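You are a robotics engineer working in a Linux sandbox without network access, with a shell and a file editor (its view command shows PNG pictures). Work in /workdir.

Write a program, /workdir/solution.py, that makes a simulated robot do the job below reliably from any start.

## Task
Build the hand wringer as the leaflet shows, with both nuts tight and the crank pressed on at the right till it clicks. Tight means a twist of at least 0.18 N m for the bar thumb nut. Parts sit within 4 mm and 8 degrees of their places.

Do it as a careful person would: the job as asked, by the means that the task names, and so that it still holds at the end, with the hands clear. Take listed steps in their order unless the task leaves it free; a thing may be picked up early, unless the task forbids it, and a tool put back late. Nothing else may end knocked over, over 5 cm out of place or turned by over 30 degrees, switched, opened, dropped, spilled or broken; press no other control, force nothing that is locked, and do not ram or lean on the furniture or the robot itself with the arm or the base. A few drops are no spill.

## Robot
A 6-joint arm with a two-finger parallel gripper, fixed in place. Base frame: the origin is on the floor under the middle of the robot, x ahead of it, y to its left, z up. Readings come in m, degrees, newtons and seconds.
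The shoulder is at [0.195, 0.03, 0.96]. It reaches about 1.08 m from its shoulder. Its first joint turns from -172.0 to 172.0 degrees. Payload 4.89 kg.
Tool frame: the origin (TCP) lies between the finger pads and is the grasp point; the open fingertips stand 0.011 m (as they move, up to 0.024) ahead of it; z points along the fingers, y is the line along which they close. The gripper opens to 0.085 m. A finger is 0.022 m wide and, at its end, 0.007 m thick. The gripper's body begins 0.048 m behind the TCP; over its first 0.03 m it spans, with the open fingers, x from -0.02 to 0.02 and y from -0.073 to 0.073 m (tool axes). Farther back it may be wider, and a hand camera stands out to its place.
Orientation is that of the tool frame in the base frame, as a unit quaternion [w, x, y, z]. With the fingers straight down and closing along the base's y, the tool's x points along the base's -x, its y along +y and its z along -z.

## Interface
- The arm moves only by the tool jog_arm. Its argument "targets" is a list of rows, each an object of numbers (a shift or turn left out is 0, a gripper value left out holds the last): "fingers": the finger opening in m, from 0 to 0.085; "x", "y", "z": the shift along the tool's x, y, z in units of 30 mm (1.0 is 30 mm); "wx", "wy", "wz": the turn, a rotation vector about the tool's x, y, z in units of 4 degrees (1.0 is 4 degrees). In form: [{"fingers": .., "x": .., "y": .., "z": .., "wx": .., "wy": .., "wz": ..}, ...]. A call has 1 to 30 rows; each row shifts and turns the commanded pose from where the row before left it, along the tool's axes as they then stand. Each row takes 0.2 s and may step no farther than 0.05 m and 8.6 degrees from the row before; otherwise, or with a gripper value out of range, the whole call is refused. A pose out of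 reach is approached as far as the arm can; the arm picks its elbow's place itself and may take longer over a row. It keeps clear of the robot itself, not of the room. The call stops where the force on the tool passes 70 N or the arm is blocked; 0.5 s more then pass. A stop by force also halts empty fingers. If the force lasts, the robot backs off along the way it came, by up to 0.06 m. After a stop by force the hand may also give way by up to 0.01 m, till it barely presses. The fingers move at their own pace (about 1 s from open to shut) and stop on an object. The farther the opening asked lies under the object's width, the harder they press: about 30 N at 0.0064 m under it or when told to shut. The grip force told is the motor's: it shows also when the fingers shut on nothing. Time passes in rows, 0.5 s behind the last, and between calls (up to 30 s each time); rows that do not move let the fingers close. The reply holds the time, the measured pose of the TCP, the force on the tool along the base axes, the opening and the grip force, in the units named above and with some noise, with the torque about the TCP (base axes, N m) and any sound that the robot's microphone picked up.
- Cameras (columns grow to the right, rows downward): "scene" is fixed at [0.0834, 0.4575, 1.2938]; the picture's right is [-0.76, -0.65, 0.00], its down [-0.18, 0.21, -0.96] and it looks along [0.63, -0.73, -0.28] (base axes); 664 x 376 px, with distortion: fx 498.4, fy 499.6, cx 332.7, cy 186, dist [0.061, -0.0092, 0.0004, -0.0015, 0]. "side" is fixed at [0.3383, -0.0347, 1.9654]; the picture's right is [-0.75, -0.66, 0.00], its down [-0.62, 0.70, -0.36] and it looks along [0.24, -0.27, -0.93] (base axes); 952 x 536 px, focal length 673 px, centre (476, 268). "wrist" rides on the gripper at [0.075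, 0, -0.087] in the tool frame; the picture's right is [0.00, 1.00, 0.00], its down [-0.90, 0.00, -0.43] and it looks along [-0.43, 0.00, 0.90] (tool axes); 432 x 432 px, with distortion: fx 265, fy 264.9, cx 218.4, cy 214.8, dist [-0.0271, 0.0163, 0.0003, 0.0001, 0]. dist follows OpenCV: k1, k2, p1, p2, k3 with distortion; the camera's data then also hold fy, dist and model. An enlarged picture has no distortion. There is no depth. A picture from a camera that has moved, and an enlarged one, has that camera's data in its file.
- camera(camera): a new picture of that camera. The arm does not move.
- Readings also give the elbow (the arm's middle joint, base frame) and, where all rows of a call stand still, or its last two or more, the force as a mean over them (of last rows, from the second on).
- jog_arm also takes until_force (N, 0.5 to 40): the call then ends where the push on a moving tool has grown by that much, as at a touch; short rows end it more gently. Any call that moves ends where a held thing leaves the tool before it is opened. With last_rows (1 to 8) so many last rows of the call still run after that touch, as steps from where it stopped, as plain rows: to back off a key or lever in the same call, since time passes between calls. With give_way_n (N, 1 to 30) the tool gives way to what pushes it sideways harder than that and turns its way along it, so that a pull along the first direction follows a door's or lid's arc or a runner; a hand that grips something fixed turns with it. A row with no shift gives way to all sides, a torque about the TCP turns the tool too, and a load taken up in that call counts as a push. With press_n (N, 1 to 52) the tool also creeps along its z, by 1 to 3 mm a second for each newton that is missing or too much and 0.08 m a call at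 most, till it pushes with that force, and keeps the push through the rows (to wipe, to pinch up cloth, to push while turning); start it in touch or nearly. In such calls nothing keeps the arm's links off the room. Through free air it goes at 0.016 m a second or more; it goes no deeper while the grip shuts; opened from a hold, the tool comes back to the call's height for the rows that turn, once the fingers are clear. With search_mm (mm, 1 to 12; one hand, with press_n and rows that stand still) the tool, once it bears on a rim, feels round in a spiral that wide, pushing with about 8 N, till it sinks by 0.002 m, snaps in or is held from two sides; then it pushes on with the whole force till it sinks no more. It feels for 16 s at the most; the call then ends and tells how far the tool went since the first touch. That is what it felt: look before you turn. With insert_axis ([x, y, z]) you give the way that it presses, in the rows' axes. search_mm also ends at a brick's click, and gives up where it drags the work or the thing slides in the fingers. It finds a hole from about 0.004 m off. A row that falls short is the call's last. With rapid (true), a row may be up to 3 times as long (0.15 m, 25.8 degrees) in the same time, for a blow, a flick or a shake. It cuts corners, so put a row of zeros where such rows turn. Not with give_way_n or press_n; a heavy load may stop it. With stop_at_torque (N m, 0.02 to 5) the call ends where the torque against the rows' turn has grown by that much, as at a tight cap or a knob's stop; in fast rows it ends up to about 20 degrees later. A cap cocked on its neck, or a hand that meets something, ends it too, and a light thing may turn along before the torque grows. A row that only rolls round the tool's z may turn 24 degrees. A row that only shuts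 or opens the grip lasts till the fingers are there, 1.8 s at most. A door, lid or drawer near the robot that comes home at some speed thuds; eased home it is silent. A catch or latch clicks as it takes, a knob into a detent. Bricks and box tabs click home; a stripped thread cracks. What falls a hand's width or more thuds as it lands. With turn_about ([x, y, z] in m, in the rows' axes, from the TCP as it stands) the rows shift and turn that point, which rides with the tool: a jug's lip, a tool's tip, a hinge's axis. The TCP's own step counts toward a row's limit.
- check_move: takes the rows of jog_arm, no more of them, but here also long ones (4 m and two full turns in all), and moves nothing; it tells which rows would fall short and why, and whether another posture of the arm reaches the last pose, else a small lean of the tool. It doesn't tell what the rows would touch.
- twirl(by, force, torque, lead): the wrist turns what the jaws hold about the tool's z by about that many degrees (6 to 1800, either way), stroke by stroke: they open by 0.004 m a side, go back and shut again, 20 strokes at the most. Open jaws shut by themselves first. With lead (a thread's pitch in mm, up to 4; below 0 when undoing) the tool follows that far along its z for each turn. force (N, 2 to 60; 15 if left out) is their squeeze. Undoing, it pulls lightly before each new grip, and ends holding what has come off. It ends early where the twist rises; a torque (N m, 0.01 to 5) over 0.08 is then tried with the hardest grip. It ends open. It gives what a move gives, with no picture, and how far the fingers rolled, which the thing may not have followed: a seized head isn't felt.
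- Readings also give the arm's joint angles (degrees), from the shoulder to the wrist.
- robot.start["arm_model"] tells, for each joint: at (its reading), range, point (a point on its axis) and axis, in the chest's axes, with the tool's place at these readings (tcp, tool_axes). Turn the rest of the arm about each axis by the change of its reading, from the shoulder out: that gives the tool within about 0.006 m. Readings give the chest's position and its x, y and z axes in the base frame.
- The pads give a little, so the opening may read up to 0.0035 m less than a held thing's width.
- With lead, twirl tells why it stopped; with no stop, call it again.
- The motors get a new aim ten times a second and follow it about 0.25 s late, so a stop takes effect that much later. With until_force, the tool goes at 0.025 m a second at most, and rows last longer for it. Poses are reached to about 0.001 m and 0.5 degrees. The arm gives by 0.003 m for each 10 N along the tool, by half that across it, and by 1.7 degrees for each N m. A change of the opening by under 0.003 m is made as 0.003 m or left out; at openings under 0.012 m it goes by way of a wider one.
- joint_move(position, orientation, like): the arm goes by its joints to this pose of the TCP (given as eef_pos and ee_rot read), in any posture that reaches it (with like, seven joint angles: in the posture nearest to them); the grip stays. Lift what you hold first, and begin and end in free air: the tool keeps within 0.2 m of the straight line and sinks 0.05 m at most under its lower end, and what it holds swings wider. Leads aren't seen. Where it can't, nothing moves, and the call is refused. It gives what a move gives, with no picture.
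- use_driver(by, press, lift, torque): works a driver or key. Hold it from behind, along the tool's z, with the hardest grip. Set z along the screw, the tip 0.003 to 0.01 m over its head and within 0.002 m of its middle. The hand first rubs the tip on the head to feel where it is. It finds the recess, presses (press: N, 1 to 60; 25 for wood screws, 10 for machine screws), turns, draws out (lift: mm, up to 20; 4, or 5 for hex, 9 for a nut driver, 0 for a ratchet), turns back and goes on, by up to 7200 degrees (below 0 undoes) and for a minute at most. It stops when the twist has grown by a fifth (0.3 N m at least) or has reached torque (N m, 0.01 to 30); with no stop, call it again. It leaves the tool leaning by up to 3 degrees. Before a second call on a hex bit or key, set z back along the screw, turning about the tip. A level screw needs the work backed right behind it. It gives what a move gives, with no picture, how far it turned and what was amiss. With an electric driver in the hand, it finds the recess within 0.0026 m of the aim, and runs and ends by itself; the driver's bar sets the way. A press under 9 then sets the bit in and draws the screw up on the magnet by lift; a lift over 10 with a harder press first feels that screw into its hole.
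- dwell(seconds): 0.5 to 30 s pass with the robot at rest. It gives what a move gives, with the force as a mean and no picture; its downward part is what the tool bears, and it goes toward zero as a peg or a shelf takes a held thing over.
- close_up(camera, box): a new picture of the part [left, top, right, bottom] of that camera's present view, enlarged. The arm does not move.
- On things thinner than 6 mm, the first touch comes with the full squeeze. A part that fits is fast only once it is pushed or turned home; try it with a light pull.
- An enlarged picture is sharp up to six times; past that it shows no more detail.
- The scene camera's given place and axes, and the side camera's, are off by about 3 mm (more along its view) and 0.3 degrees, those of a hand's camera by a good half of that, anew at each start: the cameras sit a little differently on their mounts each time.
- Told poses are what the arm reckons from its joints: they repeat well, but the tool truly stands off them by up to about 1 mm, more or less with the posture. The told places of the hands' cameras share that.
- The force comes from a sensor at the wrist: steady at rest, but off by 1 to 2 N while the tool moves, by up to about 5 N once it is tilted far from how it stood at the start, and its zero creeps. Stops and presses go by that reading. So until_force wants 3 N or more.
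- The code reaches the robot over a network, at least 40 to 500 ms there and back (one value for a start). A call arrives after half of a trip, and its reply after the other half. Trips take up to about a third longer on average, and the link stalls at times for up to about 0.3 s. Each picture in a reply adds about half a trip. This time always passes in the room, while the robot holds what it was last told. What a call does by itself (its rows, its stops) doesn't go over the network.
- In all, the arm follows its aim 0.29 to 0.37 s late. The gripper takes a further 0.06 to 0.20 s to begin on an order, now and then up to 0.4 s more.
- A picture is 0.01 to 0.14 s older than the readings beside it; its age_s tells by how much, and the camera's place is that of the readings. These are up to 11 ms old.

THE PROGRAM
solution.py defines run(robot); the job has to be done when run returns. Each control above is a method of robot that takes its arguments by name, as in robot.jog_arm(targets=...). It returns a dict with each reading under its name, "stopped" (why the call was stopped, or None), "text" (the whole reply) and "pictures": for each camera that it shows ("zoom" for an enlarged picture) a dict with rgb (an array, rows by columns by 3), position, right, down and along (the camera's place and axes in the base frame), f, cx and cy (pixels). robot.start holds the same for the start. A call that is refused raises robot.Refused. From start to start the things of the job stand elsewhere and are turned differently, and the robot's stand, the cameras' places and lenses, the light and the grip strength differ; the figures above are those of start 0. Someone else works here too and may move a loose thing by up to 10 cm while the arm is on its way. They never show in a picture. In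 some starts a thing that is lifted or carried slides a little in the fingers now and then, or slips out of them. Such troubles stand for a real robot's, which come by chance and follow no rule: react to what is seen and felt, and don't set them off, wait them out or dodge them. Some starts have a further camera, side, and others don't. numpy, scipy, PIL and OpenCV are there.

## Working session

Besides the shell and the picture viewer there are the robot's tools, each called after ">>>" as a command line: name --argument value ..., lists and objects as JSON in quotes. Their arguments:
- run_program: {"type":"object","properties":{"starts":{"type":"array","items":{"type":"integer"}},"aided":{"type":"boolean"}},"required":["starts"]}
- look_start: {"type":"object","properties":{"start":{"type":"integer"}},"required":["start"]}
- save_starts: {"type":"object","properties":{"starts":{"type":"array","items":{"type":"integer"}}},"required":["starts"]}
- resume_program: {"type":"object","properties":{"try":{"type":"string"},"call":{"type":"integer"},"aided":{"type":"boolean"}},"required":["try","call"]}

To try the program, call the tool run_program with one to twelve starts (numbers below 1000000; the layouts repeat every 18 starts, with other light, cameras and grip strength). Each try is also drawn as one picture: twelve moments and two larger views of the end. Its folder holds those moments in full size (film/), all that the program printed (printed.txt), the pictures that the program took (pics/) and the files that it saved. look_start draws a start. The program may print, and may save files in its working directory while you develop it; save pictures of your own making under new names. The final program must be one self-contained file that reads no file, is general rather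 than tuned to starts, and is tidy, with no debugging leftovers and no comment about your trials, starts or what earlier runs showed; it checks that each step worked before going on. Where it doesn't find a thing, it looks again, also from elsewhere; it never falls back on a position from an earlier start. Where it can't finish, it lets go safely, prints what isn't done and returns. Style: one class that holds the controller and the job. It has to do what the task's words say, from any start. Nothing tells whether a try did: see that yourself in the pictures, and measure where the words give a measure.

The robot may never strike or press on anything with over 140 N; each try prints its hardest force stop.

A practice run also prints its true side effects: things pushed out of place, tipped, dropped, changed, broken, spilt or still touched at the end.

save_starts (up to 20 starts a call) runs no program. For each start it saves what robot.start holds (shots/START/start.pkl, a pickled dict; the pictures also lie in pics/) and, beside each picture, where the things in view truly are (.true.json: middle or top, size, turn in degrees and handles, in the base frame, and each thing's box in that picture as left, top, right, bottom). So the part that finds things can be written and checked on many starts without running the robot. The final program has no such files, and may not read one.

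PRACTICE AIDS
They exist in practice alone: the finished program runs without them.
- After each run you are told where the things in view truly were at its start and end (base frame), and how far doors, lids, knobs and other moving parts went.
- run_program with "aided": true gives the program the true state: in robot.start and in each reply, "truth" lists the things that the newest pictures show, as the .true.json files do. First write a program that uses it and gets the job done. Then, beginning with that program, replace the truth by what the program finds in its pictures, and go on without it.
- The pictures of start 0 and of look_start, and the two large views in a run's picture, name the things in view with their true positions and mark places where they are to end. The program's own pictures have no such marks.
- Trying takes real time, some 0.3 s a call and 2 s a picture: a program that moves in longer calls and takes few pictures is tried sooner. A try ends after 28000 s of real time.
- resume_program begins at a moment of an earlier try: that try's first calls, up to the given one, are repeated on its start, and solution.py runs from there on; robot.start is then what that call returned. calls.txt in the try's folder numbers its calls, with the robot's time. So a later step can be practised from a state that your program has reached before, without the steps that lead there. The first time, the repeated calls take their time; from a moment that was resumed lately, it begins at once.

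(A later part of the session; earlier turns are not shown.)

```bash
cd /workdir/dev; sed -n 265,635p job.py
```

```text
        tips = np.array([[(x, y, fingertip(grip.width), 1) for x in (-11, 11)
                          for y in (-grip.width / 2 - 7, grip.width / 2 + 7)] for grip in grips])
        heights = distance(GROUND, np.einsum('nij,nkj->nki', tools, tips)[..., :3].reshape(-1, 3))
        slant = np.degrees(np.arccos(np.clip(-tools[:, 2, 2], -1, 1)))
        return np.where((heights.reshape(-1, 4).min(axis=1) > TIP_GAP) & (slant < 68), slant / 100 + (slant / 60) ** 3,
                        np.inf)

    def grip_options(self, name, T, seats_only):
        grips = [grip for grip in KINDS[name].grips if grip.seats or not seats_only]
        options = [(grip.cost + cost + 0.5 * self.misfits.count(id(grip)), lie, grip)
                   for lie in self.ways_to_lie(name, T)
                   for grip, cost in zip(grips, self.slant_costs(grips, lie)) if np.isfinite(cost)]
        return sorted(options, key=lambda option: option[0])

    def access(self, name, T, grip, skip):
        """The opening with which the hand can come to a grip of a part at a pose, or None."""
        tool = T @ grip.pose
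        posture = self.posture(tool)
        if (posture is None or posture.spare < 10 or abs(posture.roll) > self.arm.roll_limit - 8
                or self.height(hand_shape(round(grip.width)), tool) < TIP_GAP):
            return None
        for opening in sorted({min(round(grip.width + 2 * play), OPEN) for play in (7, 4.5, 3)}, reverse=True):
            if all(gap(hand_shape(width), grip.pose @ shift(z=-back), SHAPES[name], np.eye(4), 2) > 0.8
                   and self.clearance(tool @ shift(z=-back), width, skip=skip, ground=False) > self.leeway
                   and self.height(hand_shape(width), tool @ shift(z=-back)) > self.leeway - 1.5
                   for width, back in ((round(grip.width + 3), 0), (opening, 0), (opening, 18), (opening, APPROACH))):
                return opening
        return None

    def seating(self, step, grip_pose, width, margin, alikes, leans=(0,), skip=None):
        """The seat (of some alike) that suits a grip best, and how far above it the hand must let go; or None."""
        best, way = None, self.frame[:3, :3] @ step.way
        for lean, alike in product(leans, alikes):
            seat = self.frame @ step.seat @ turn(X, lean) @ alike
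            tool, opening = seat @ grip_pose, min(width + 5, OPEN)
            postures = [self.posture(pose(way * out) @ tool) for out in (0, step.stand_off + 20)]
            if not all(postures):
                continue
            spare, roll = min(p.spare for p in postures), max(abs(p.roll) for p in postures)
            cost = (roll / 200) ** 2 + 0.02 * max(30 - spare, 0) + 0.15 * abs(lean)
            if spare < 5 * margin or roll > self.arm.roll_limit - 4 * margin or best and cost >= best.cost:
                continue
            for drop in range(0, step.drop + 1, 4):
                room = self.clearance(pose(way * drop) @ tool, opening, skip=skip)
                if room > (3 if step.drop else margin):
                    break
            else:
                continue
            cost += 0.03 * drop + 0.15 * max(4.5 - room, 0)
            if (best is None or cost < best.cost) and all(
                    self.clearance(pose(way * out) @ tool, width, skip=skip) > margin + 0.5
                    for out in np.linspace(drop, step.stand_off + 20, 8)[1:]):
                best = SimpleNamespace(seat=seat, alike=alike, drop=drop, cost=cost)
        return best

    def direct_plan(self, step, T, skip):
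        """A grip that takes a part from a pose straight to its seat."""
        seatings, best = self.seatings, None
        for cost, lie, grip in self.grip_options(step.kind, T, True):
            if best and cost > best.cost:
                break
            if seatings.get(id(grip), True) is None:
                continue
            opening = self.access(step.kind, lie, grip, skip)
            if opening:
                if id(grip) not in seatings:
                    seatings[id(grip)] = self.seating(step, grip.pose, grip.width, self.leeway - 0.5,
                                                      KINDS[step.kind].alike, skip=skip)
                seating = seatings[id(grip)]
                if seating:
                    cost += (seating.cost + (self.posture(lie @ grip.pose).roll / 300) ** 2
                             + 0.3 * (opening < min(grip.width + 12, OPEN)))
                    if best is None or cost < best.cost:
                        best = SimpleNamespace(cost=cost, lie=lie, grip=grip, opening=opening, target=None)
        return best

    def free_spots(self, solid, skip):
        """Places on the board with room to set a part down and take it anew."""
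        spots = []
        for x, y in product(range(-170, -30, 30), range(-350, 300, 35)):
            point = apply(self.site, (x, y, 5))
            room = min([distance(other, apply(inv(T), point)[None])[0] for other, T in self.obstacles(skip)]
                       + [1.5 * (x + 215), 1.5 * (y + 430)]) - min(solid.radius, 45)
            if room > 8:
                far = np.linalg.norm((point - self.arm.base)[:2])
                spots.append((abs(far - 600) / 8 - min(room, 70), apply(self.site, (x, y, 0))))
        return scattered([point for _, point in sorted(spots, key=lambda spot: spot[0])], 70)

    def free_poses(self, solid, up, skip):
        """Poses of a part that lies free on the board with a side up, at the three best places, and their rank."""
        rest, places = resting(solid, up), []
        for spot in self.free_spots(solid, skip):
            poses = [pose(spot) @ turn(Z, yaw) @ rest for yaw in range(0, 360, 20)]
            poses = [T for T in poses if (apply(inv(self.site) @ T, solid.hull)[:, :2] > (-220, -435)).all()
                     and all(gap(solid, T, *other) > 8 for other in self.obstacles(skip))]
            places += [poses] if poses else []
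            if len(places) == 3:
                break
        return [(T, rank) for rank, poses in enumerate(places) for T in poses]

    def detour_plan(self, step, T, skip, turns=3):
        """A grip and a place to set the part down, from where it comes to its seat in fewer grips."""
        sort = KINDS[step.kind]
        now = T[2, :3] @ sort.ready
        ups = [sort.ready] + [up for up in sort.sides if turns > 1 and now - 0.5 < up @ sort.ready < 0.5
                              and (turns > 2 or up @ sort.ready > now + 0.5)]
        options = self.grip_options(step.kind, T, False)
        for up in sorted(ups, key=lambda up: -up @ sort.ready) if options else ():
            targets = self.free_poses(sort.solid, up, skip)
            if not targets:
                continue
            costs = self.slant_costs([grip for _, _, grip in options], targets[0][0])
            picks, onward = 0, {}
            for i in np.argsort(costs + [option[0] for option in options]):
                _, lie, grip = options[i]
                if not np.isfinite(costs[i]) or picks > 12:
                    break
                opening = self.access(step.kind, lie, grip, skip)
                if not opening:
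                    continue
                picks += 1
                for target, _ in sorted(targets, key=lambda t: self.strain(t[0] @ grip.pose) + t[1]):
                    if onward.get(id(target), True) and self.access(step.kind, target, grip, skip):
                        if id(target) not in onward:
                            onward[id(target)] = (self.direct_plan(step, target, skip) if up is sort.ready
                                                  else self.detour_plan(step, target, skip, turns - 1))
                        if onward[id(target)]:
                            return SimpleNamespace(lie=lie, grip=grip, opening=opening, target=target)
        return None

    def grip_plan(self, step, thing):
        """How to take a part next: with room to spare round the hand, or else closely."""
        for leeway in LEEWAYS:
            self.leeway, self.seatings = leeway, {}
            plan = self.direct_plan(step, thing.pose, thing) or self.detour_plan(step, thing.pose, thing)
            if plan:
                return plan
        return None

    def openness(self, thing, T):
        """How much room (0 to 1) the hand would have at the grips of a part, were the part at a pose."""
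        options = self.grip_options(thing.kind, T, False)
        rooms = [self.clearance(lie @ grip.pose, min(grip.width + 9, OPEN), skip=thing, ground=False)
                 for _, lie, grip in options[:len(options) // 2 + 1:len(options) // 80 + 1]]
        return np.sqrt(np.mean((np.clip(rooms + [0], -6, 6) / 12 + 0.5) ** 2))

    def slides(self, thing, push):
        """Whether a part can slide some way without coming nearer to what it touches, and stays on its ground."""
        others = self.obstacles(thing) + [(ROOM, self.site)]
        gaps = [min(gap(thing.solid, thing.pose, *other, 3), 1.5) - 0.7 for other in others]
        end = pose(push) @ thing.pose
        return (abs(self.height(thing.solid, end) - self.height(thing.solid, thing.pose)) < 2
                and distance(GROUND, apply(inv(self.site) @ end, thing.solid.hull)).min() > -4
                and (inv(self.site) @ end)[0, 3] > -200
                and all(gap(thing.solid, T, *other, 3) > least for T in blend(thing.pose, end, 7)
                        for other, least in zip(others, gaps)))

    def pushers(self, thing, heading):
        """Poses of the shut fingers, low beside a part, that can push it in a direction."""
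        solid, way = thing.solid, apply(turn(Z, heading), X)
        foot = np.r_[apply(thing.pose, solid.centre)[:2], apply(thing.pose, solid.hull)[:, 2].min() + 5]
        for lean, yaw in product((0, 12, -12, 25, -25), heading + np.arange(0, 360, 45)):
            tool = lifted(pose(foot) @ facing_down(yaw, lean) @ shift(z=-fingertip(0)), 0.2 * abs(lean))
            while min(gap(hand_shape(0), tool @ shift(z=-back), solid, thing.pose, 3) for back in (0, 15)) < 2.5:
                tool = pose(-2.5 * way) @ tool
            if all(self.clearance(tool @ shift(z=-back), 0) > 1.5 for back in (0, 20, APPROACH)):
                yield tool

    def push_plan(self, thing):
        """A push that takes a part to where it is easier to grip."""
        plans = []
        for heading in range(0, 360, 30):
            pushes = [apply(turn(Z, heading), length * X) for length in (15, 35, 60, 90, 130)]
            pushes = list(takewhile(lambda push: self.slides(thing, push), pushes))
            tools = list(self.pushers(thing, heading)) if pushes else []
            for push in pushes:
                tools = [tool for tool in tools if all(self.clearance(T, 0, skip=thing) > 1.5
                                                       for T in blend(tool, pose(push) @ tool, 20))]
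                if tools:
                    score = (self.openness(thing, pose(push) @ thing.pose) - np.linalg.norm(push) / 2500
                             - 0.2 * self.pushed.count(heading))
                    plans.append(SimpleNamespace(tool=tools[0], heading=heading, push=push, score=score))
        return max(plans, key=lambda plan: plan.score, default=None)

    def strain(self, T):
        """How awkward a tool pose is for the arm."""
        posture = self.posture(T)
        return (posture.roll / 150) ** 2 + ((posture.spare - 250) / 200) ** 2 if posture else np.inf

    # ------------------------------------------------------------ taking and setting down

    def settle(self, goal, way, pivot=None):
        """Comes to a pose along a way, with a last turn about the rollers' axis: the arm stops a little short of
        its aim, and so does that where it matters least."""
        pivot = pose(goal[:3, 3] if pivot is None else pivot)
        before = pose(4 * way) @ pivot @ turn(self.frame[:3, 1], 1.2) @ inv(pivot) @ goal
        return self.jog(blend(self.aim, before) + [before, goal, goal])

    def pick(self, thing, plan):
        """Takes a part, after a last look that it still lies there."""
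        solid, tool = thing.solid, plan.lie @ plan.grip.pose
        self.fingers(plan.opening)
        if not self.travel(tool @ shift(z=-APPROACH)):
            return False
        size = min(2 * solid.radius + 40, 220)
        view = knowing(self.look(apply(plan.lie, solid.centre), size), self.obstacles(thing))
        fit = refine(solid, plan.lie, [view], (3, 2, 1.2, 0.8), (1.5, 1.5, 1.5, 1, 1, 1), (0, 0))
        log('last look', round(fit.edges, 2), int(fit.count), show(inv(plan.lie) @ fit.pose), 'grip', show(plan.grip.pose), plan.opening)  #DEV
        if fit.edges < KINDS[thing.kind].crisp - 0.05 or differ(solid, plan.lie, fit.pose) > 4:
            return False
        tool = tool @ shift(y=(apply(fit.pose, solid.centre) - apply(plan.lie, solid.centre)) @ tool[:3, 1])
        reached = self.line(tool @ shift(z=-APPROACH + 8)) and self.line(tool, until_force=8)
        if not reached and apart(self.tool, tool)[0] > 2:
            log('blocked', show(inv(tool) @ self.tool), self.force)  #DEV
            self.line(self.aim @ shift(z=-APPROACH))
            return False
        self.fingers(0)
        log('gripped', round(self.opening, 1), self.force)  #DEV
        if not -5 < self.opening - plan.grip.width < 2:
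            self.let_go(plan.opening)
            return False
        self.forget(thing)
        missed = pose(apply(inv(self.tool), tool[:3, 3]) * (1, 0, 1))
        log('missed', show(missed))  #DEV
        self.held = SimpleNamespace(kind=thing.kind, pose=missed @ inv(plan.grip.pose), width=self.opening, edges=0,
                                    origin=plan.lie)
        if not self.line(lifted(self.aim, 8), 2, until_force=18):
            self.let_go(plan.opening)
            return False
        for height in range(30, 200, 20):
            above = self.raised(self.aim, self.aim[2, 3] + height)
            if self.clearance(above, self.opening, self.load) > 8:
                break
        self.line(above)
        return self.holding() and self.see_held()

    def holding(self):
        """Whether the part is still between the fingers."""
        if self.held and self.opening < self.held.width - 4:
            log('lost', brief(self.reading))  #DEV
            print(f'The {self.held.kind} has slipped out of the fingers.')
            self.held, self.stale = None, True
        return self.held is not None

    def held_views(self):
        """Pictures of the held part and what lies under it."""
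        solid, T = self.load[0], self.tool @ self.held.pose
        if solid.radius < 50:
            return [self.look(apply(T, solid.centre) - 10 * Z, 2 * solid.radius + 55)]
        ends = apply(T, [(0, y, solid.centre[2]) for y in (-80, 80)])
        return [self.look(max(ends, key=lambda end: end @ self.tool[:3, 0]), 90), self.look()]

    def see_held(self, views=None):
        """Measures how the part sits in the fingers, where it may have slid over the pads or turned on them."""
        views = views or self.held_views()
        solid, tool = self.load[0], views[0].tool
        views = [knowing(view, self.obstacles()) for view in views]
        closing = np.abs(self.held.pose[1, :3])
        slack = np.r_[3 - 2.6 * closing, 0.6 + 4 * closing] + KINDS[self.held.kind].wobble
        fits = [refine(solid, tool @ self.held.pose, views, (3, 2, 1.2, 0.7, 0.5), slack, (0, 0))]
        if fits[0].edges < (self.held.edges or np.inf) - 0.05:
            slides = grid(13.5, 1.5)[:, (0, 2, 1)] @ tool[:3, :3].T
            match = colour_matcher(solid, views, apply(tool @ self.held.pose, solid.centre), slides)
            rough = [match((tool @ turn(Y, angle * min(1, 40 / solid.radius)) @ self.held.pose)[:3, :3])
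                     for angle in range(-35, 36, 7)]
            fits += [refine(solid, fit.pose, views, (4, 3, 2, 1.2, 0.7, 0.5), 1.5 * slack, (0, 0))
                     for fit in best_distinct(solid, rough, 4, 1.5)]
        fit = max(fits, key=lambda f: f.edges * min(1, 1.3 * f.count / (fits[0].count + 1)) + 0.06 * (f is fits[0]))
        log('held', [round(float(f.edges), 2) for f in fits], int(fit.count), show(inv(tool @ self.held.pose) @ fit.pose), round(self.opening, 1))  #DEV
        keep_views('held ' + self.held.kind, views, [(solid, fit.pose)]) if len(fits) > 1 else 0  #DEV
        if fit.edges < max(KINDS[self.held.kind].crisp - 0.05, 0.78 * self.held.edges):
            return False
        seen = inv(tool) @ fit.pose
        self.held.pose, self.held.edges = self.slid_down(seen) if self.held.kind == 'thumb nut' else seen, fit.edges
        if self.held.kind == 'thumb nut': log('nut in hand', self.held.pose[:3, 3].round(2))  #DEV
        return True

    def slid_down(self, seen):
        """A picture hardly tells how far off a part as small as a nut is. Of its poses in the tool along the line of
        sight, this is the one that is best explained by a slide downwards."""
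        sight, slide, up = seen[:3, 3] - self.camera[:3, 3], (seen - self.held.pose)[:3, 3], self.tool[2, :3]
        weighed = sight - 0.95 * (sight @ up) * up
        return pose(-sight * (weighed @ slide) / (weighed @ sight)) @ seen

    def let_go(self, opening):
        """Opens the fingers and draws the hand back."""
        self.holding()
        self.held = None
        self.fingers(opening)
        self.line(self.aim @ shift(z=-APPROACH))

    def put_down(self, target):
        """Sets the held part down at a pose, by touch."""
        name, tool = self.held.kind, target @ inv(self.held.pose)
        if not (self.travel(lifted(tool, 25)) and self.holding()):
            return False
        self.line(lifted(tool, 6), until_force=8)
        self.line(lifted(self.aim, -14), 1, until_force=3)
        log('put down', show(inv(tool) @ self.tool), self.force)  #DEV
        self.note_loose(name, self.tool @ self.held.pose)
        self.let_go(self.held.width + 7)
        return True

    def push(self, thing):
        """Pushes a hemmed-in part into the open with the shut fingers."""
        plan = self.push_plan(thing)
        log('shove', plan and (plan.push.round(), round(plan.score, 2), show(inv(self.frame) @ plan.tool)))  #DEV
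        if not plan:
            return
        self.pushed.append(plan.heading)
        self.fingers(0)
        if not self.travel(plan.tool @ shift(z=-APPROACH)):
            return
        if self.line(plan.tool, until_force=6):
            self.line(pose(plan.push + 3 * unit(plan.push)) @ plan.tool, 4, until_force=8)
            log('shoved', brief(self.reading))  #DEV
            thing.pose = pose((self.aim - plan.tool)[:3, 3]) @ thing.pose
            self.line(pose(-4 * unit(plan.push)) @ self.aim)
        self.line(self.aim @ shift(z=-APPROACH))

    def set_aside(self):
        """Lays the held part on a free spot, or else back where it came from."""
        if not self.holding():
            return
        origin, grip = self.held.origin, inv(self.held.pose)
        up = max(KINDS[self.held.kind].sides, key=lambda side: side @ origin[2, :3])
        targets = sorted(self.free_poses(self.load[0], up, None), key=lambda t: self.strain(t[0] @ grip) + t[1])
        targets = [T for T, _ in targets if self.clearance(T @ grip, self.opening + 7, ground=False) > 2.5
                   and self.height(hand_shape(round(self.opening)), T @ grip) > 0]
        for target in targets[:6] + [origin]:
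            if self.holding():
                self.put_down(target)

    # ------------------------------------------------------------ fitting the parts

    def line_up(self, step, hover):
        """Brings the held part to a pose before its seat, by pictures that show both it and the frame."""
        way, own = self.frame[:3, :3] @ step.way, inv(self.frame) @ hover
        goal, lags = hover @ inv(self.held.pose), []
        if not self.travel(pose(way * 20) @ goal):
            return False
        for look in range(6):
            if not (self.settle(goal, way, hover[:3, 3]) and self.holding()):
                return False
            views = self.held_views()
            if not self.see_held(views):
                return False
            tool = views[0].tool
            views = [knowing(view, self.obstacles()[1:] + [(self.load[0], tool @ self.held.pose)]) for view in views]
            frame = refine(FRAME, self.frame, views, (2.5, 1.5, 1, 0.6), (1, 1, 0.6, 0.05, 0.05, 0.1), (0, 0))
            if frame.count > 60 and frame.edges < 0.35:
                return False
            wanted = frame.pose @ own
            part = self.aligned(step.kind, tool @ self.held.pose, wanted)
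            error = between(inv(self.frame) @ part @ inv(own), inv(self.frame) @ wanted @ inv(own))
            across = np.linalg.norm(np.cross(wanted[:3, 3] - part[:3, 3], way))
            askew = np.linalg.norm(error[3:] * (0.5, 0.2, 1)) * self.load[0].radius
            log('line up', round(frame.edges, 2), int(frame.count), show(inv(self.frame) @ frame.pose), 'error', show(inv(part) @ wanted), 'lag', show(inv(goal) @ tool))  #DEV
            keep_views(step.name, views, [(FRAME, frame.pose), (self.load[0], tool @ self.held.pose)])  #DEV
            if max(across, askew) < step.play * (1 + 0.1 * look + 0.08 * look ** 2):
                return True
            lags.append(between(goal, tool))
            goal = wanted @ inv(part) @ tool @ small(-np.mean(2 * lags + [np.zeros(6)], axis=0))
        return False

    @staticmethod
    def aligned(name, T, like):
        """The pose of a round part, spun about its axis to come nearest to another pose."""
        axle = KINDS[name].axle
        return T if axle is None else T @ turn(axle, np.degrees(between(T, like)[3:] @ axle))
```

```bash
cd /workdir/dev; cat kit.py; cat build.sh
```

```text
# ---------------------------------------------------------------- how the parts are held and where they go

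def patch(xs, ys, zs):
    return np.array(list(product(*(np.linspace(a, b, int((b - a) / 1.5) + 1) for a, b in (xs, ys, zs)))))


def pinches(closing, width, contact, middle, depths, offsets, angles, seats=True, cost=0.0):
    """Tool poses, in a part's axes, that bring the pads onto its contact points; the poorer the hold, the dearer."""
    grips = []
    for angle, side, depth, offset in product(angles, SIDES, depths, offsets):
        axes = turn(closing, angle)[:3, :3] @ np.c_[np.cross(Z, side * closing), side * closing, -Z]
        tip = middle + axes @ (offset, 0, depth)
        x, _, z = ((contact - tip) @ axes).T
        hold = np.sqrt(np.clip((11 - np.abs(x)) / 5, 0, 1) * np.clip(-z / 7, 0, 1) * (z > -37)).sum()
        grips.append(SimpleNamespace(pose=pose(tip - fingertip(width) * axes[:, 2], axes), width=width, hold=hold,
                                     cost=cost + 0.03 * abs(offset) + 0.01 * depth,
                                     seats=seats(angle, offset) if callable(seats) else seats))
    firmest = max(grip.hold for grip in grips)
    for grip in grips:
        grip.cost -= np.log(grip.hold / firmest + 1e-9)
    return [grip for grip in grips if grip.hold > 0.15 * firmest]


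def block_grips(height, flange, depths):
    """By the flanges' faces, as the block goes into its slot, or by the flanges' ends, to turn it over."""
    every, offsets = range(0, 360, 15), range(-8, 9, 4)
    faces = np.vstack([patch((-17, 17), (0, 0), (0, flange))]
                      + [patch((x, x + 5), (0, 0), (flange, height)) for x in (-12, 7) if height > flange])
    ends = np.vstack([patch((0, 0), (y, y + 3), (0, flange)) for y in (-11, 8)])
    return (pinches(Y, 23.2, faces, height / 2 * Z, depths, offsets, every,
                    lambda angle, offset: min(angle, 360 - angle) <= 45 and abs(offset) <= 4)
            + pinches(X, 34.8, ends, flange / 2 * Z, range(-6, 11, 2), offsets, every, False, 0.3))


def long_grips(width, heights, reach, depths, angles, end=0):
    """Across a long part, in its middle or up to some way off it; towards its ends only to move it elsewhere."""
    end = max(end, reach)
    contact = patch((0, 0), (-end - 11, end + 11), heights)
    return [grip for offset in [0] + [side * offset for offset in range(12, end + 1, 11) for side in SIDES]
            for grip in pinches(X, width, contact, offset * Y + np.mean(heights) * Z, depths, [0], angles,
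                                abs(offset) <= reach, 0.03 * abs(offset))]


def nut_grips():
    return pinches(Y, 25.5, patch((0, 0), (0, 0), (-3, 6.5)), 0 * Z, np.arange(-2, 9), np.arange(-6, 7, 1.5),
                   range(0, 360, 15), lambda angle, offset: angle == 0 and offset == 0)


def crank_grips():
    """By the hub, to press it on, also leaning towards the robot for a far frame; or by the handle, to stand it up."""
    def hub(angles, cost=0.0):
        return pinches(X, 24, patch((0, 0), (-21, 0), (0, 0)), -10.5 * Y, depths, offsets, angles, cost=cost)

    depths, offsets = range(0, 11, 2), range(-6, 7, 3)
    handle = pinches(X, 17.6, patch((0, 0), (-10, 8), (0, 0)), 0 * Z, depths, offsets, range(0, 360, 15), False)
    groups = [(np.eye(4), hub(range(0, 360, 5))), (shift(0, -36, -48) @ turn(Y, 90), handle),
              *((turn(Y, -lean), hub(range(25, 65, 5), 0.03 * lean)) for lean in (12, 24, 36))]
    return [SimpleNamespace(**dict(vars(grip), pose=T @ grip.pose)) for T, grips in groups for grip in grips]


def spins(axis, degrees):
    return [turn(axis, angle) for angle in degrees]


def make_kind(solid, paints, count, rests, grips, alike=(np.eye(4),), axle=None, ready=Z, crisp=0.5, wobble=0):
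    """A kind of part: the paints to find it by, its number in the kit, how it can lie (side up, degrees of yaw),
    its grips, the turns that leave it alike, the axis that it is round about, the side up that it is taken from,
    the least share of its edges that a picture of it shows, and how far more than others it may move in a grip."""
    sides = [up for up in (X, -X, Y, -Y, Z, -Z)
             if any(np.allclose(up, apply(spin, rest)) for rest, _ in rests for spin in alike)]
    return SimpleNamespace(solid=solid, paints=paints, count=count, rests=tuple(rests), grips=grips, alike=alike,
                           sides=sides, axle=axle, ready=ready, crisp=crisp, wobble=wobble)


BLOCK_RESTS = (Z, 180), (-Z, 180), (X, 360), (Y, 360)
END_FOR_END = spins(Z, (0, 180))
ROLLER_GRIPS = long_grips(38, (0, 0), 34, (7, 9), (0, 15, -15, 30, -30), 67)
BAR_GRIPS = long_grips(16, (11, 24), 45, (-4, -2, 0, 2, 5), (0, 10, -10, 20, -20, 30, -30, 40, -40))
PAN_GRIPS = long_grips(80, (1, 17), 56, (-3, -1, 1, 3), (0, 10, -10, 15, -15, 20, -20))
KINDS = {
    'pressure roller': make_kind(pressure_roller_shape(), ['red'], 1, [(Z, 180)], ROLLER_GRIPS, END_FOR_END, Y),
    'drive roller': make_kind(drive_roller_shape(), ['cream'], 1, [(Z, 360)], ROLLER_GRIPS, axle=Y),
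    'top bar': make_kind(bar_shape(), ['green'], 1, [(Z, 180)], BAR_GRIPS, END_FOR_END),
    'drip pan': make_kind(pan_shape(), ['steel'], 1, [(Z, 180)], PAN_GRIPS, END_FOR_END, crisp=0.45),
    'crank': make_kind(crank_shape(), ['red'], 1, [(X, 360), (-X, 360), (-Y, 360), ((0, 1, -0.6), 360)], crank_grips(),
                       ready=-Y, wobble=(1.2, 0, 0, 0, 4, 0)),
    'pressure block': make_kind(pressure_block_shape(), ['yellow', 'black'], 2, BLOCK_RESTS,
                                block_grips(21.9, 21.9, range(-3, 10, 2)), END_FOR_END),
    'bearing block': make_kind(bearing_shape(), ['wood'], 2, BLOCK_RESTS, block_grips(26.8, 13.7, range(-3, 12, 2)),
                               END_FOR_END),
    'thumb nut': make_kind(nut_shape(), ['brass'], 2, [(Z, 1), (-Z, 1), (X, 360)], nut_grips(),
                           spins(Z, range(0, 360, 30)), Z, crisp=0.4)}
SHAPES = {name: KINDS[name].solid for name in KINDS}
SHAFT_END = shape(SHAPES['drive roller'].pieces[-1:])
CRADLES = shape([box((-24, 24), (y - 7, y + 7), (-23, -3), 'wood') for y in (-55, 55)])


def make_step(name, kind, seat, entry, stand_off, play, way=Z, drop=0, tilt=0, end_play=np.inf, tolerance=2.8):
    """A step of the leaflet: the part's seat in the frame, how far out of it the part first meets its guide and is
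    lined up, how closely, the way out, how far it may slide down by itself, its tilt to pass between the posts,
    how far it may lie to one side without being in the next parts' way, and how far off its seat it may end."""
    return SimpleNamespace(name=name, kind=kind, seat=seat, entry=entry, stand_off=stand_off, play=play, way=way,
                           drop=drop, tilt=tilt, end_play=end_play, tolerance=tolerance)


HANDS = ('left', 1), ('right', -1)
STEPS = [
    make_step('drip pan', 'drip pan', shift(z=15), 98, 178, 0.9, tilt=24),
    *(make_step(f'{hand} bearing block', 'bearing block', shift(0, 90 * s, 49.6), 105.4, 112, 0.35, drop=24)
      for hand, s in HANDS),
    make_step('drive roller', 'drive roller', shift(z=69.5), 26, 100, 0.6),
    make_step('pressure roller', 'pressure roller', shift(0, 0.4, 107.5), 60, 68, 0.45, end_play=0.3, tolerance=1.5),
    *(make_step(f'{hand} pressure block', 'pressure block', shift(0, 90 * s, 119.9), 35, 42, 0.35)
      for hand, s in HANDS),
    make_step('top bar', 'top bar', shift(z=155), 21.4, 30, 0.45),
    *(make_step(f'{hand} thumb nut', 'thumb nut', shift(-23 * s, 90 * s, 172.6), 10.6, 33, 0.35) for hand, s in HANDS),
    make_step('crank', 'crank', shift(0, -109.5, 69.5), 18.3, 30, 0.3, -Y)]
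# The degrees and the torque (N m) of each twirl of a nut; the job needs 0.18 N m.
NUT_TWIRLS = [(700, 0.28)] + 3 * [(1000, 0.28)] + 3 * [(600, 0.25)] + 3 * [(600, 0.22)]
# The places, round the one that the camera gave, at which a part is lowered till it goes in.
NUDGES = [(0, 0), (0, 0.7), (0, -0.7), (0.9, 0), (-0.9, 0), (0, 1.5), (0, -1.5), (1, 1), (-1, -1), (1, -1), (-1, 1),
          (0, 2.5), (0, -2.5)]
#!/bin/bash
# build.sh [final | dev | resume RUN_DIR CALL [STATE_CALL]]
cd /workdir/dev
if [ "$1" = final ]; then cat geo.py parts.py kit.py vision.py arm.py job.py | grep -v '#DEV' > ../solution.py
else cat geo.py parts.py kit.py vision.py arm.py job.py spy.py > ../solution.py; fi
if [ "$1" = resume ]; then python - "$2" "$3" "${4:-$3}" >> ../solution.py <<'P'
import sys,pickle,zlib,base64
enc=lambda b: repr(base64.b64encode(zlib.compress(b)).decode())
print('AT=',sys.argv[2])
print('STATE=',enc(open(f'/workdir/runs/{sys.argv[1]}/state{sys.argv[3]}.pkl','rb').read()))
s=pickle.load(open('/workdir/shots/0/start.pkl','rb'))
print('START=',enc(pickle.dumps({k:s[k] for k in('arm_model','chest position')})))
P
fi
python -c "import time;t=time.time();exec(open('/workdir/solution.py').read());print('ok',round(time.time()-t,1),{k:len(v.grips) for k,v in KINDS.items()})"
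```

```bash
cd /workdir/dev; cat arm.py
```

```text
# ---------------------------------------------------------------- the robot and the job

DOWN = pose(axes=np.diag([-1.0, 1.0, -1.0]))
OPEN = 85
APPROACH = 45.0
TIP_GAP = 1.4
LEEWAYS = 2.5, 1.0
WORK_LEVEL = 890.0
ROW_UNITS = np.array([1 / 30] * 3 + [np.degrees(1) / 4] * 3)


def facing_down(yaw=0.0, lean=0.0):
    """The tool's axes with the fingers down, leaning by some degrees the way the hand camera looks."""
    return turn(Z, yaw) @ turn(Y, -lean) @ DOWN


def lifted(T, height):
    return shift(z=height) @ T


def blend(A, B, step=40.0, angle=8.0, extra_roll=0.0):
    """Evenly spaced poses after A up to B: the tool's z swings the short way while the tool rolls about it."""
    axis = np.cross(A[:3, 2], B[:3, 2])
    swing = unit(axis) * np.arctan2(np.linalg.norm(axis), A[:3, 2] @ B[:3, 2])
    roll = between(pose(axes=Rotation.from_rotvec(swing).as_matrix()) @ A, B)[5] + np.radians(extra_roll)
    way = B[:3, 3] - A[:3, 3]
    count = max(1, int(np.ceil(max(np.linalg.norm(way) / step,
                                   np.degrees(np.hypot(np.linalg.norm(swing), roll)) / angle))))
    return [pose(A[:3, 3] + way * t, Rotation.from_rotvec(swing * t).as_matrix() @ A[:3, :3]
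                 @ Rotation.from_rotvec(Z * roll * t).as_matrix()) for t in np.arange(1, count + 1) / count]


class Wringer:
    """Controls the arm and builds the hand wringer."""

    def __init__(self, robot):
        self.robot = robot
        self.reading = robot.start
        self.aim = self.tool
        first = make_view(robot.start['pictures']['wrist'])
        self.lens = SimpleNamespace(f=first.f, centre=first.centre, size=first.size)
        self.mounts = [inv(self.tool) @ first.told]
        self.mount = self.mounts[0]
        self.camera_error = np.eye(4)
        self.arm = self.read_arm()
        self.site = self.frame = None
        self.built = []
        self.loose = []
        self.stale = False
        self.snapped = self.fastened = False
        self.held = None
        self.board_colour = np.array([155.0, 146.0, 126.0])
        self.unreached = []
        self.pushed = []
        self.misfits = []
        self.seatings = {}
        self.leeway = LEEWAYS[0]

    # ------------------------------------------------------------ readings and kinematics

    @property
    def tool(self):
        w, x, y, z = self.reading['ee_rot']
        return pose(1000 * np.array(self.reading['eef_pos']), Rotation.from_quat([x, y, z, w]).as_matrix())

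    @property
    def opening(self):
        return 1000 * self.reading['opening']

    @property
    def force(self):
        return np.array(self.reading['ft_force'])

    @property
    def camera(self):
        """The hand camera's true pose in the tool."""
        return self.mount @ self.camera_error

    def read_arm(self):
        model = self.robot.start['arm_model']
        point, side = 1000 * np.array(model['point']), np.array(model['axis'][1])
        flat = point - np.outer(point @ side, side)
        return SimpleNamespace(
            base=point[0] + 1000 * np.array(self.robot.start['chest position']),
            upper=np.linalg.norm(flat[3] - flat[1]), fore=np.linalg.norm(flat[4] - flat[3]),
            offset=(point[5] - point[0]) @ side,
            link=abs((point[6] - point[5]) @ np.array(model['axis'][5])),
            hand=abs((1000 * np.array(model['tcp']) - point[5]) @ np.array(model['axis'][6])),
            roll_limit=model['range'][6][1] - 4)

    def posture(self, T):
        """The last joint's angle and the wrist's joints for a tool pose; None if it is out of reach."""
        arm, x, z = self.arm, T[:3, 0], T[:3, 2]
        wrist = T[:3, 3] - arm.hand * z - arm.base
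        radius = np.hypot(wrist[0], wrist[1])
        if radius < arm.offset + 70 or wrist[0] < 60:
            return None
        heading = np.arctan2(wrist[1], wrist[0]) - np.arcsin(arm.offset / radius)
        side = np.array([-np.sin(heading), np.cos(heading), 0])
        link = unit(np.cross(z, side))
        inner = wrist - arm.link * link
        span = np.linalg.norm(inner - arm.offset * side)
        roll = np.degrees(np.arctan2(np.cross(-link, x) @ z, -link @ x))
        if not 170 < span < arm.upper + arm.fore - 4 or abs(z @ side) > 0.9 or abs(roll) > arm.roll_limit:
            return None
        end = inner - arm.offset * side
        along = (span ** 2 + arm.upper ** 2 - arm.fore ** 2) / (2 * span)
        elbow = unit(end) * along + np.cross(unit(end), side) * np.sqrt(max(arm.upper ** 2 - along ** 2, 0))
        if radius < 450:
            hand = wrist + np.outer((0, 60, 120, 170, 220), z)
            upper_arm = arm.offset * side + np.outer((0, 0.15, 0.3, 0.5, 0.75), elbow)
            if min(cdist(hand, upper_arm).min() - 180, cdist(hand, [0 * Z, -80 * Z]).min() - 230) < 0:
                return None
        joints = [wrist, (wrist + inner) / 2, inner, (inner + end) / 2, *np.linspace(end, elbow, 6)]
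        return SimpleNamespace(roll=roll, spare=arm.upper + arm.fore - span, joints=arm.base + np.array(joints))

    # ------------------------------------------------------------ free space

    def assembly(self):
        return [(FRAME, self.frame)] + [(SHAPES[step.kind], self.frame @ step.seat) for step in self.built]

    def obstacles(self, skip=None):
        return self.assembly() + [(thing.solid, thing.pose) for thing in self.loose if thing is not skip]

    def clearance(self, T, opening, load=None, skip=None, ground=True):
        """The least gap round the hand at a tool pose, and round a load (solid, pose in the tool) in it."""
        posture = self.posture(T)
        if posture is None or any(np.less(apart(T, other), (25, 12)).all() for other in self.unreached):
            return -np.inf
        if self.frame is None:
            return np.inf
        hand = hand_shape(round(opening))
        joints = apply(inv(self.site), posture.joints)
        least = min(distance(ROOM, joints).min() - 60, distance(GROUND, joints).min() - 90,
                    distance(FRAME, apply(inv(self.frame), posture.joints)).min() - 75)
        for solid, place in [(hand, T)] + ([(load[0], T @ load[1])] if load else []):
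            least = min(least, distance(ROOM, apply(inv(self.site) @ place, solid.dots[::2])).min(),
                        *(gap(solid, place, *other) for other in self.obstacles(skip)))
            if ground:
                least = min(least, self.height(solid, place))
        return least

    def height(self, solid, place):
        """How far a solid stands above the board and the bench."""
        points = apply(inv(self.site) @ place, solid.dots)
        return distance(GROUND, points[points[:, 2] < points[:, 2].min() + 14]).min()

    @property
    def load(self):
        return (SHAPES[self.held.kind], self.held.pose) if self.held else None

    def trace(self, corners):
        """Poses along straight legs, rolling the way the last joint allows; None if some are out of reach."""
        path = [corners[0]]
        for corner in corners[1:]:
            for extra_roll in (0, 360, -360):
                leg = blend(path[-1], corner, extra_roll=extra_roll)
                postures = [self.posture(T) for T in leg]
                if all(postures) and np.abs(np.diff([p.roll for p in postures] + [postures[-1].roll])).max() < 60:
                    before = self.posture(path[-1])
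                    if before is None or abs(before.roll - postures[0].roll) < 60:
                        path += leg
                        break
            else:
                return None
        return path[1:]

    def raised(self, T, level):
        """The pose above T at a level, drawn towards the robot as far as its reach asks."""
        above = lifted(T, max(0.0, level - T[2, 3]))
        inward = unit((self.arm.base - T[:3, 3]) * (1, 1, 0))
        for pull in range(0, 300, 20):
            if self.posture(pose(inward * pull) @ above):
                return pose(inward * pull) @ above
        return above

    def ways(self, start, goal):
        """The corners of some ways between two poses, the lowest and most direct first."""
        floor = self.frame[2, 3] if self.frame is not None else start[2, 3] - 250
        yield [start, goal]
        for level in floor + np.array([90, 160, 230, 270, 320]):
            up, over = self.raised(start, level), self.raised(goal, level)
            yield from ([start, over, goal], [start, up, goal], [start, up, over, goal])
        for level in (230, 300) if self.frame is not None else ():
            up, over = self.raised(start, floor + level), self.raised(goal, floor + level)
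            front = apply(self.site, (-130, -60, level))
            yield [start, up, pose(front, up[:3, :3]), pose(front, over[:3, :3]), over, goal]
            yield [start, up, pose(front) @ DOWN, over, goal]

    def route(self, goal, opening):
        """A clear path from the present aim to a goal, with a step aside at one end where that is hemmed in."""
        start = self.aim
        ends = [self.clearance(T, opening, self.load) for T in (start, goal)]
        if ends[1] == -np.inf:
            return None
        asides = [pose(60 * side + 30 * Z) for side in (-X, Y, -Y, X)]
        legs = [(start, goal)] + [(start, A @ goal) for A in asides] + [(A @ start, goal) for A in asides]
        for growth, leg in product((0.1, 0.01), legs):
            for corners in self.ways(*leg):
                corners = [start, *corners, goal]
                corners = [T for i, T in enumerate(corners) if i == 0 or sum(apart(corners[i - 1], T)) > 0.01]
                path = self.trace(corners) if len(corners) > 1 else [goal]
                if path and all(self.clearance(T, opening, self.load) >= self.margin(T, (start, goal), ends, growth)
                                for A, B in zip([start] + path, path) for T in blend(A, B, 14, 4.1)):
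                    return path
        return None

    @staticmethod
    def margin(T, ends, gaps, growth):
        """The gap asked of a path: 12 mm, and less close to an end that has less itself."""
        return min(12.0, *(max(g, -5) - 1 + growth * np.linalg.norm(T[:3, 3] - E[:3, 3]) for E, g in zip(ends, gaps)))

    # ------------------------------------------------------------ moving

    def jog(self, path, fingers=None, **options):
        """Runs the tool through poses; tells whether it got to the last."""
        for first in range(0, len(path), 30):
            poses = path[first:first + 30]
            rows = [dict(zip(('x', 'y', 'z', 'wx', 'wy', 'wz'), map(float, between(A, B) * ROW_UNITS)))
                    for A, B in zip([self.aim] + poses, poses)]
            if fingers is not None:
                rows[0]['fingers'] = float(fingers) / 1000
            self.reading = self.robot.jog_arm(targets=rows, **options)
            heard = self.reading['text'].partition('heard')[2].partition('\n')[0]
            self.snapped |= 'snap' in heard or 'click' in heard
            off, askew = apart(self.tool, poses[-1])
            beyond = 'out of reach' in self.reading['text']
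            if beyond and (off > 3 or askew > 2):
                self.unreached.append(poses[-1])
            if self.reading['stopped'] or off > (3 if beyond else 20) or askew > (2 if beyond else 5):
                if not self.reading['stopped']: log('JOG FAIL', round(off), round(askew), brief(self.reading))  #DEV
                self.aim = self.tool
                return False
            self.aim = poses[-1]
        return True

    def line(self, goal, step=40.0, **options):
        return self.jog(blend(self.aim, goal, step), **options)

    def fingers(self, opening):
        self.jog([self.aim], fingers=np.clip(opening, 0, OPEN))

    def travel(self, goal, opening=None):
        """Goes to a pose through free air."""
        path = self.route(goal, max(self.opening, opening or 0))
        if path is None: log('NO ROUTE', show(inv(self.frame) @ self.aim), show(inv(self.frame) @ goal), [round(self.clearance(T, max(self.opening, opening or 0), self.load), 1) for T in (self.aim, goal)])  #DEV
        if path is None:
            self.unreached.append(goal)
        if path is None or not self.jog(path + [goal], fingers=opening):
            return False
        off, askew = apart(self.tool, goal)
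        if off > 1.5 or askew > 0.8:
            self.aim = self.tool
        return True

    def swing_to_bench(self, level):
        """Raises the hand to a level and swings it about the arm's base till it is over the bench."""
        start, base = lifted(self.aim, max(level - self.aim[2, 3], 0)), pose(self.arm.base)
        heading = np.degrees(np.arctan2(*(start[:3, 3] - self.arm.base)[1::-1]))
        swing = np.clip(heading, -50, 0) - heading
        self.jog(blend(self.aim, start) + [base @ turn(Z, angle) @ inv(base) @ start
                                           for angle in np.linspace(0, swing, int(abs(swing) / 3) + 2)])

    # ------------------------------------------------------------ taking pictures

    def window(self, tool, point, size):
        """The middle and half width (px) of a place in the hand camera's picture."""
        seen = apply(inv(tool @ self.camera), point)
        return project(self.lens, seen), self.lens.f * size / 2 / max(seen[2], 1.0)

    def snap(self, point=None, size=None, corners=None):
        """An enlarged picture of a place or between corners, or the whole picture without its distortion."""
        width = self.lens.size.min()
        middle, half = self.window(self.tool, point, size) if size else (self.lens.size / 2, width / 2)
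        half = np.clip(half, width / 12, width / 2)
        middle = np.clip(middle, half, self.lens.size - half)
        corners = [int(round(c)) for c in corners or np.r_[middle - half, middle + half]]
        view = make_view(self.robot.close_up(camera='wrist', box=corners)['pictures']['zoom'])
        self.mounts.append(inv(self.tool) @ view.told)
        self.mount = self.mounts[0] @ small(np.mean([between(self.mounts[0], M) for M in self.mounts], axis=0))
        view.tool, view.opening = view.told @ inv(self.mount), self.opening
        view.eye = view.told @ self.camera_error
        return view

    def stations(self, point, size, count):
        """Tool poses that show a place from well spread directions, past the fingers and the frame."""
        radial = np.degrees(np.arctan2(*(point - self.arm.base)[1::-1]))
        found = []
        for slant, azimuth in [(0, radial)] + list(product((22, 36, 48), radial + np.arange(-180, 180, 36))):
            back = apply(turn(Z, azimuth) @ turn(Y, -slant), Z)
            if self.hidden(point, back, min(size, 40) / 3):
                continue
            for reach, lean, yaw in product((330, 260) if size < 150 else (350, 400), (0, 15, -15, 30),
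                                            (radial, azimuth)):
                axes = facing_down(yaw, lean)
                T = pose(point + back * reach - apply(axes, self.camera[:3, 3]), axes[:3, :3])
                (u, v), half = self.window(T, point, size)
                if (half < u < self.lens.size[0] - half and half < v < 0.62 * self.lens.size[1] - 0.45 * half
                        and self.clearance(T, OPEN) >= 14):
                    found.append((back, T, 0.004 * slant + 0.002 * apart(facing_down(radial), axes)[1]))
                    break
        chosen = []
        while found and len(chosen) < count:
            spread = [min([np.arccos(np.clip(back @ other, -1, 1)) for other, _ in chosen] + [0.8]) - cost
                      for back, _, cost in found]
            chosen.append(found.pop(int(np.argmax(spread)))[:2])
        return [T for _, T in chosen]

    def hidden(self, point, back, radius):
        """Whether the frame, its parts or the room stand between a place and a camera in some direction."""
        eye = point + 330 * back
        rays = point + radius * np.array([0 * Z, X, -X, Y, -Y]) - eye
        return any((cast(solid, apply(inv(T), eye), unit(rays) @ T[:3, :3])[0] < 330 - 2 * radius).any()
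                   for solid, T in [(ROOM, self.site)] + self.assembly())
```

```bash
cd /workdir/dev; cat parts.py; cat st.py; cat ev.sh lg.sh
```

```text
# ---------------------------------------------------------------- the kit, in the axes of the built wringer:
# x from front to back, y along the rollers to the left, z up from the work board

ALONG_Y = turn(X, -90)
SIDES = (1, -1)


def frame_shape():
    pieces = [box((-58, 58), (-110, 110), (3, 15), 'green', 2.0)]
    for s in SIDES:
        ys = (83 * s, 97 * s)
        pieces.append(box((41 * s, 45 * s), (-60, 60), (14, 18.5), 'green', 0.8))
        pieces.append(prism([(-52, 15), (52, 15), (33, 49.6), (-33, 49.6)], ys, 'green'))
        for t in SIDES:
            post = [(13 * t, 49.6), (33 * t, 49.6), (33 * t, 155), (15.5 * t, 155), (13 * t, 152)]
            pieces.append(prism(post, ys, 'green', 0.5))
        pieces.append(lathe([(3, 155), (3, 175.6), (2.3, 176.4)], 'steel', shift(-23 * s, 90 * s), 16))
    return shape(pieces)


def pan_shape():
    pieces = [box((-37.5, 37.5), (-79.5, 79.5), (0, 2.2), 'steel')]
    for s in SIDES:
        pieces.append(box((37.5 * s, 39.9 * s), (-78, 78), (0, 18), 'steel', 1.1))
        pieces.append(box((-36, 36), (79.5 * s, 81.9 * s), (0, 18), 'steel', 1.1))
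        for t in SIDES:
            corner = [(37.5, 78), (39.9, 78), (38.8, 80.8), (36, 81.9), (36, 79.5)]
            pieces.append(piece([(x * s, y * t, z) for x, y in corner for z in (0, 17.7)], 'steel', 0.3))
    return shape(pieces)


def bearing_shape():
    pieces = [box((-12.5, 12.5), (-7.6, 7.6), (0, 13.8), 'wood')]
    for s in SIDES:
        pieces.append(box((-17.4, 17.4), (7.6 * s, 11.6 * s), (0, 13.7), 'wood', 0.6))
        wall = [(6.4 * s, 13.8), (12.5 * s, 13.8), (12.5 * s, 26.8), (9 * s, 26.8), (6.4 * s, 21.8)]
        pieces.append(prism(wall, (-11.55, 11.55), 'wood', 0.3))
    return shape(pieces)


def pressure_block_shape():
    return shape([box((-12.5, 12.5), (-7.6, 7.6), (0, 21.9), 'black'),
                  lathe([(7.5, 21.9), (8.55, 28), (7.55, 33.9)], 'yellow', sides=20)]
                 + [box((-17.4, 17.4), (7.6 * s, 11.6 * s), (0, 21.9), 'black', 0.7) for s in SIDES])


def drive_roller_shape():
    return shape([lathe([(19, -77), (19, 77)], 'cream', ALONG_Y, 40),
                  lathe([(6, 77), (6, 103.6)], 'steel', ALONG_Y, 20),
                  lathe([(6, -109.5), (6, -77)], 'steel', ALONG_Y, 20),
                  lathe([(4.8, -127.8), (4.8, -109.5)], 'steel', ALONG_Y, 20)])


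def pressure_roller_shape():
    return shape([lathe([(19, -77), (19, 77)], 'red', ALONG_Y, 40)]
                 + [lathe([(6, 77 * s), (6, 83 * s)], 'steel', ALONG_Y, 12) for s in SIDES]
                 + [lathe([(12.4, 82.8 * s), (12.4, 98.8 * s)], 'brass', ALONG_Y, 28, 0.6) for s in SIDES])


def bar_shape():
    return shape([box((-31, 31), (-102, 102), (0, 10), 'green'), box((-8, 8), (-60, 60), (7, 25.6), 'green', 1.8)]
                 + [lathe([(3.7, -0.02), (3.7, 10.02)], 'hole', shift(-23 * s, 90 * s), 16) for s in SIDES])


def nut_shape():
    return shape([lathe([(13, -3.2), (13, 6.8)], 'brass', sides=32), lathe([(7, -6.8), (7, -3.2)], 'brass', bevel=0.5),
                  lathe([(3.3, -6.82), (3.3, 6.82)], 'hole')])


def crank_shape():
    """The bore opens towards +y at the origin, and the arm hangs down."""
    return shape([lathe([(12, -21), (12, 0)], 'red', ALONG_Y, 28, 0.8),
                  box((-7, 7), (-8.2, -0.1), (-55, -10), 'red', 1.2),
                  lathe([(4.9, -8.2), (7.6, -16), (9, -42), (5.9, -50)], 'wood', shift(z=-48) @ ALONG_Y, 16),
                  lathe([(5, -1), (5, 0.02)], 'hole', ALONG_Y, 20)])


def fingertip(opening):
    """How far the fingertips stand ahead of the TCP."""
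    return np.sqrt(57.5 ** 2 - (opening / 2 - 5.7) ** 2) - 33.2


def strut(a, b, radius, half_width):
    """A link of the gripper between two (y, z) points."""
    ring = radius * np.array([(np.cos(t), np.sin(t)) for t in np.arange(8) * np.pi / 4 + 0.1])
    return [(x, y, z) for y, z in np.vstack([a + ring, b + ring]) for x in (-half_width, half_width)]


@lru_cache(maxsize=None)
def hand_shape(opening):
    """The gripper with its camera and the arm's last joint, in the tool's axes."""
    half, tip = opening / 2, fingertip(opening)
    knuckle, heel = np.array([half + 7.5, tip - 44.5]), np.array([half + 25.5, tip - 51])
    swing = np.radians(46) * (1 - opening / 85)
    elbow = np.array([30.6, -83.5]) + 37.3 * np.array([np.cos(swing - 0.12), np.sin(swing - 0.12)])
    finger = [[(x, y, z) for x in (-11, 11) for y in (half, half + 7.3) for z in (tip - 37.5, tip)],
              [(x, half + y, tip + z) for x in (-8, 8) for y, z in ((7, -1), (11, -2), (14, -8), (15, -40), (7, -40))],
              strut(knuckle, heel, 6.5, 14), strut(knuckle, np.array([13.2, -77.5]), 6.5, 19.5),
              strut(heel, elbow, 6.5, 14), strut(elbow, np.array([30.6, -83.5]), 6.5, 10)]
    pieces = [piece(np.array(points) * (1, s, 1), 'hand') for points in finger for s in SIDES]
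    palm = [(x, y * s, z) for x in (-18, 18) for s in SIDES for y, z in ((14, -50), (22, -60), (42, -84), (38, -100))]
    camera = [(36, -125), (36, -103), (61, -83), (88, -70), (103, -101), (75, -116)]
    return shape(pieces + [piece(palm, 'hand'), lathe([(38, -92), (38, -150)], 'hand', sides=12),
                           lathe([(42, -150), (42, -300)], 'hand', sides=12),
                           box((-56, -36), (-12, 12), (-112, -72), 'hand'), prism(camera, (-18, 18), 'housing')])


BENCH = -12.0
BOARD = box((-215, 95), (-430, 370), (BENCH, 0), 'board')
LEAFLET = prism([(102, BENCH), (253, 255), (298, BENCH)], (-32, 392), 'leaflet')
GROUND = shape([BOARD, box((-250, 500), (-1100, 900), (-60, BENCH), 'bench')])
ROOM = shape([LEAFLET, box((235, 500), (-1100, 900), (BENCH, 260), 'stock'),
              box((215, 500), (-1100, 900), (490, 900), 'shelf'), box((330, 500), (-1100, 900), (0, 900), 'wall')])
WORK_AREA = shape([box((-252, 235), (-660, 520), (-40, 60), 'air')])
FRAME = frame_shape()
import glob,re,collections,sys
for f in sorted(sum((glob.glob(f'/workdir/runs/{a}*/log.txt') for a in sys.argv[1:]),[])):
    d=collections.defaultdict(list); ins=''; x=[]
    for l in open(f):
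        m=re.search(r'lower (.*?) \((.*?)\) drop \d+ short (\S+) .*\((\S+) (\S+) \S+ /',l)
        if m: d[m[1]].append(('|' if m[2]=='0, 0' else '')+f'{float(m[3]):.0f}' + (f'@{m[5]}' if 'pressure block' in m[1] and float(m[3])<9 else ''))
        if 'inspect pressure roller' in l: ins=re.search(r'\((\S+ \S+)',l)[1]
        m=re.search(r'(nut touch|nut search|nut play|crank touch|crank search|centre) (\S+)',l)
        if m: x.append(''.join(w[0] for w in m[1].split())+m[2])
    print(f.split('/')[3][4:],'roller',ins,{''.join(w[0] for w in k.split()):' '.join(v) for k,v in d.items() if len(v)>1 or 'pressure block' in k},*x)
#!/bin/bash
# notable events of a run
grep -E 'DROPPED|measure|plan |frame search|NO ROUTE|FAIL|blocked|no seating|follow|lost|lower|inspect|=====|shove|gripped' $1/log.txt | sed -E 's/ +/ /g; s/np.float64//g; s/ eef_pos.*//' | awk '
/=====/ {if(odd) printf "%s", buf; buf=$0 "\n"; odd=0; m=0; next}
/DROPPED|lost|NO ROUTE|FAIL|blocked|no seating|follow|plan None|frame search|shove/ {odd=1}
/lower/ && !/\(0, 0\)/ {odd=1}
/gripped|plan False/ {next}
{l=$0; sub(/^\[[0-9]+\] /,"",l); key=substr(l,1,9); cnt[key]++; buf=buf substr($0,1,150) "\n"}
END {if(odd) printf "%s", buf}'
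#!/bin/bash
# lg.sh RUN FROM TO [WIDTH]
awk -v a=$2 -v b=$3 '{n=substr($1,2)+0; if(n>=a&&n<=b) print}' /workdir/runs/$1/log.txt | sed -E 's/ +/ /g; s/np.float64//g' | cut -c1-${4:-220}
```

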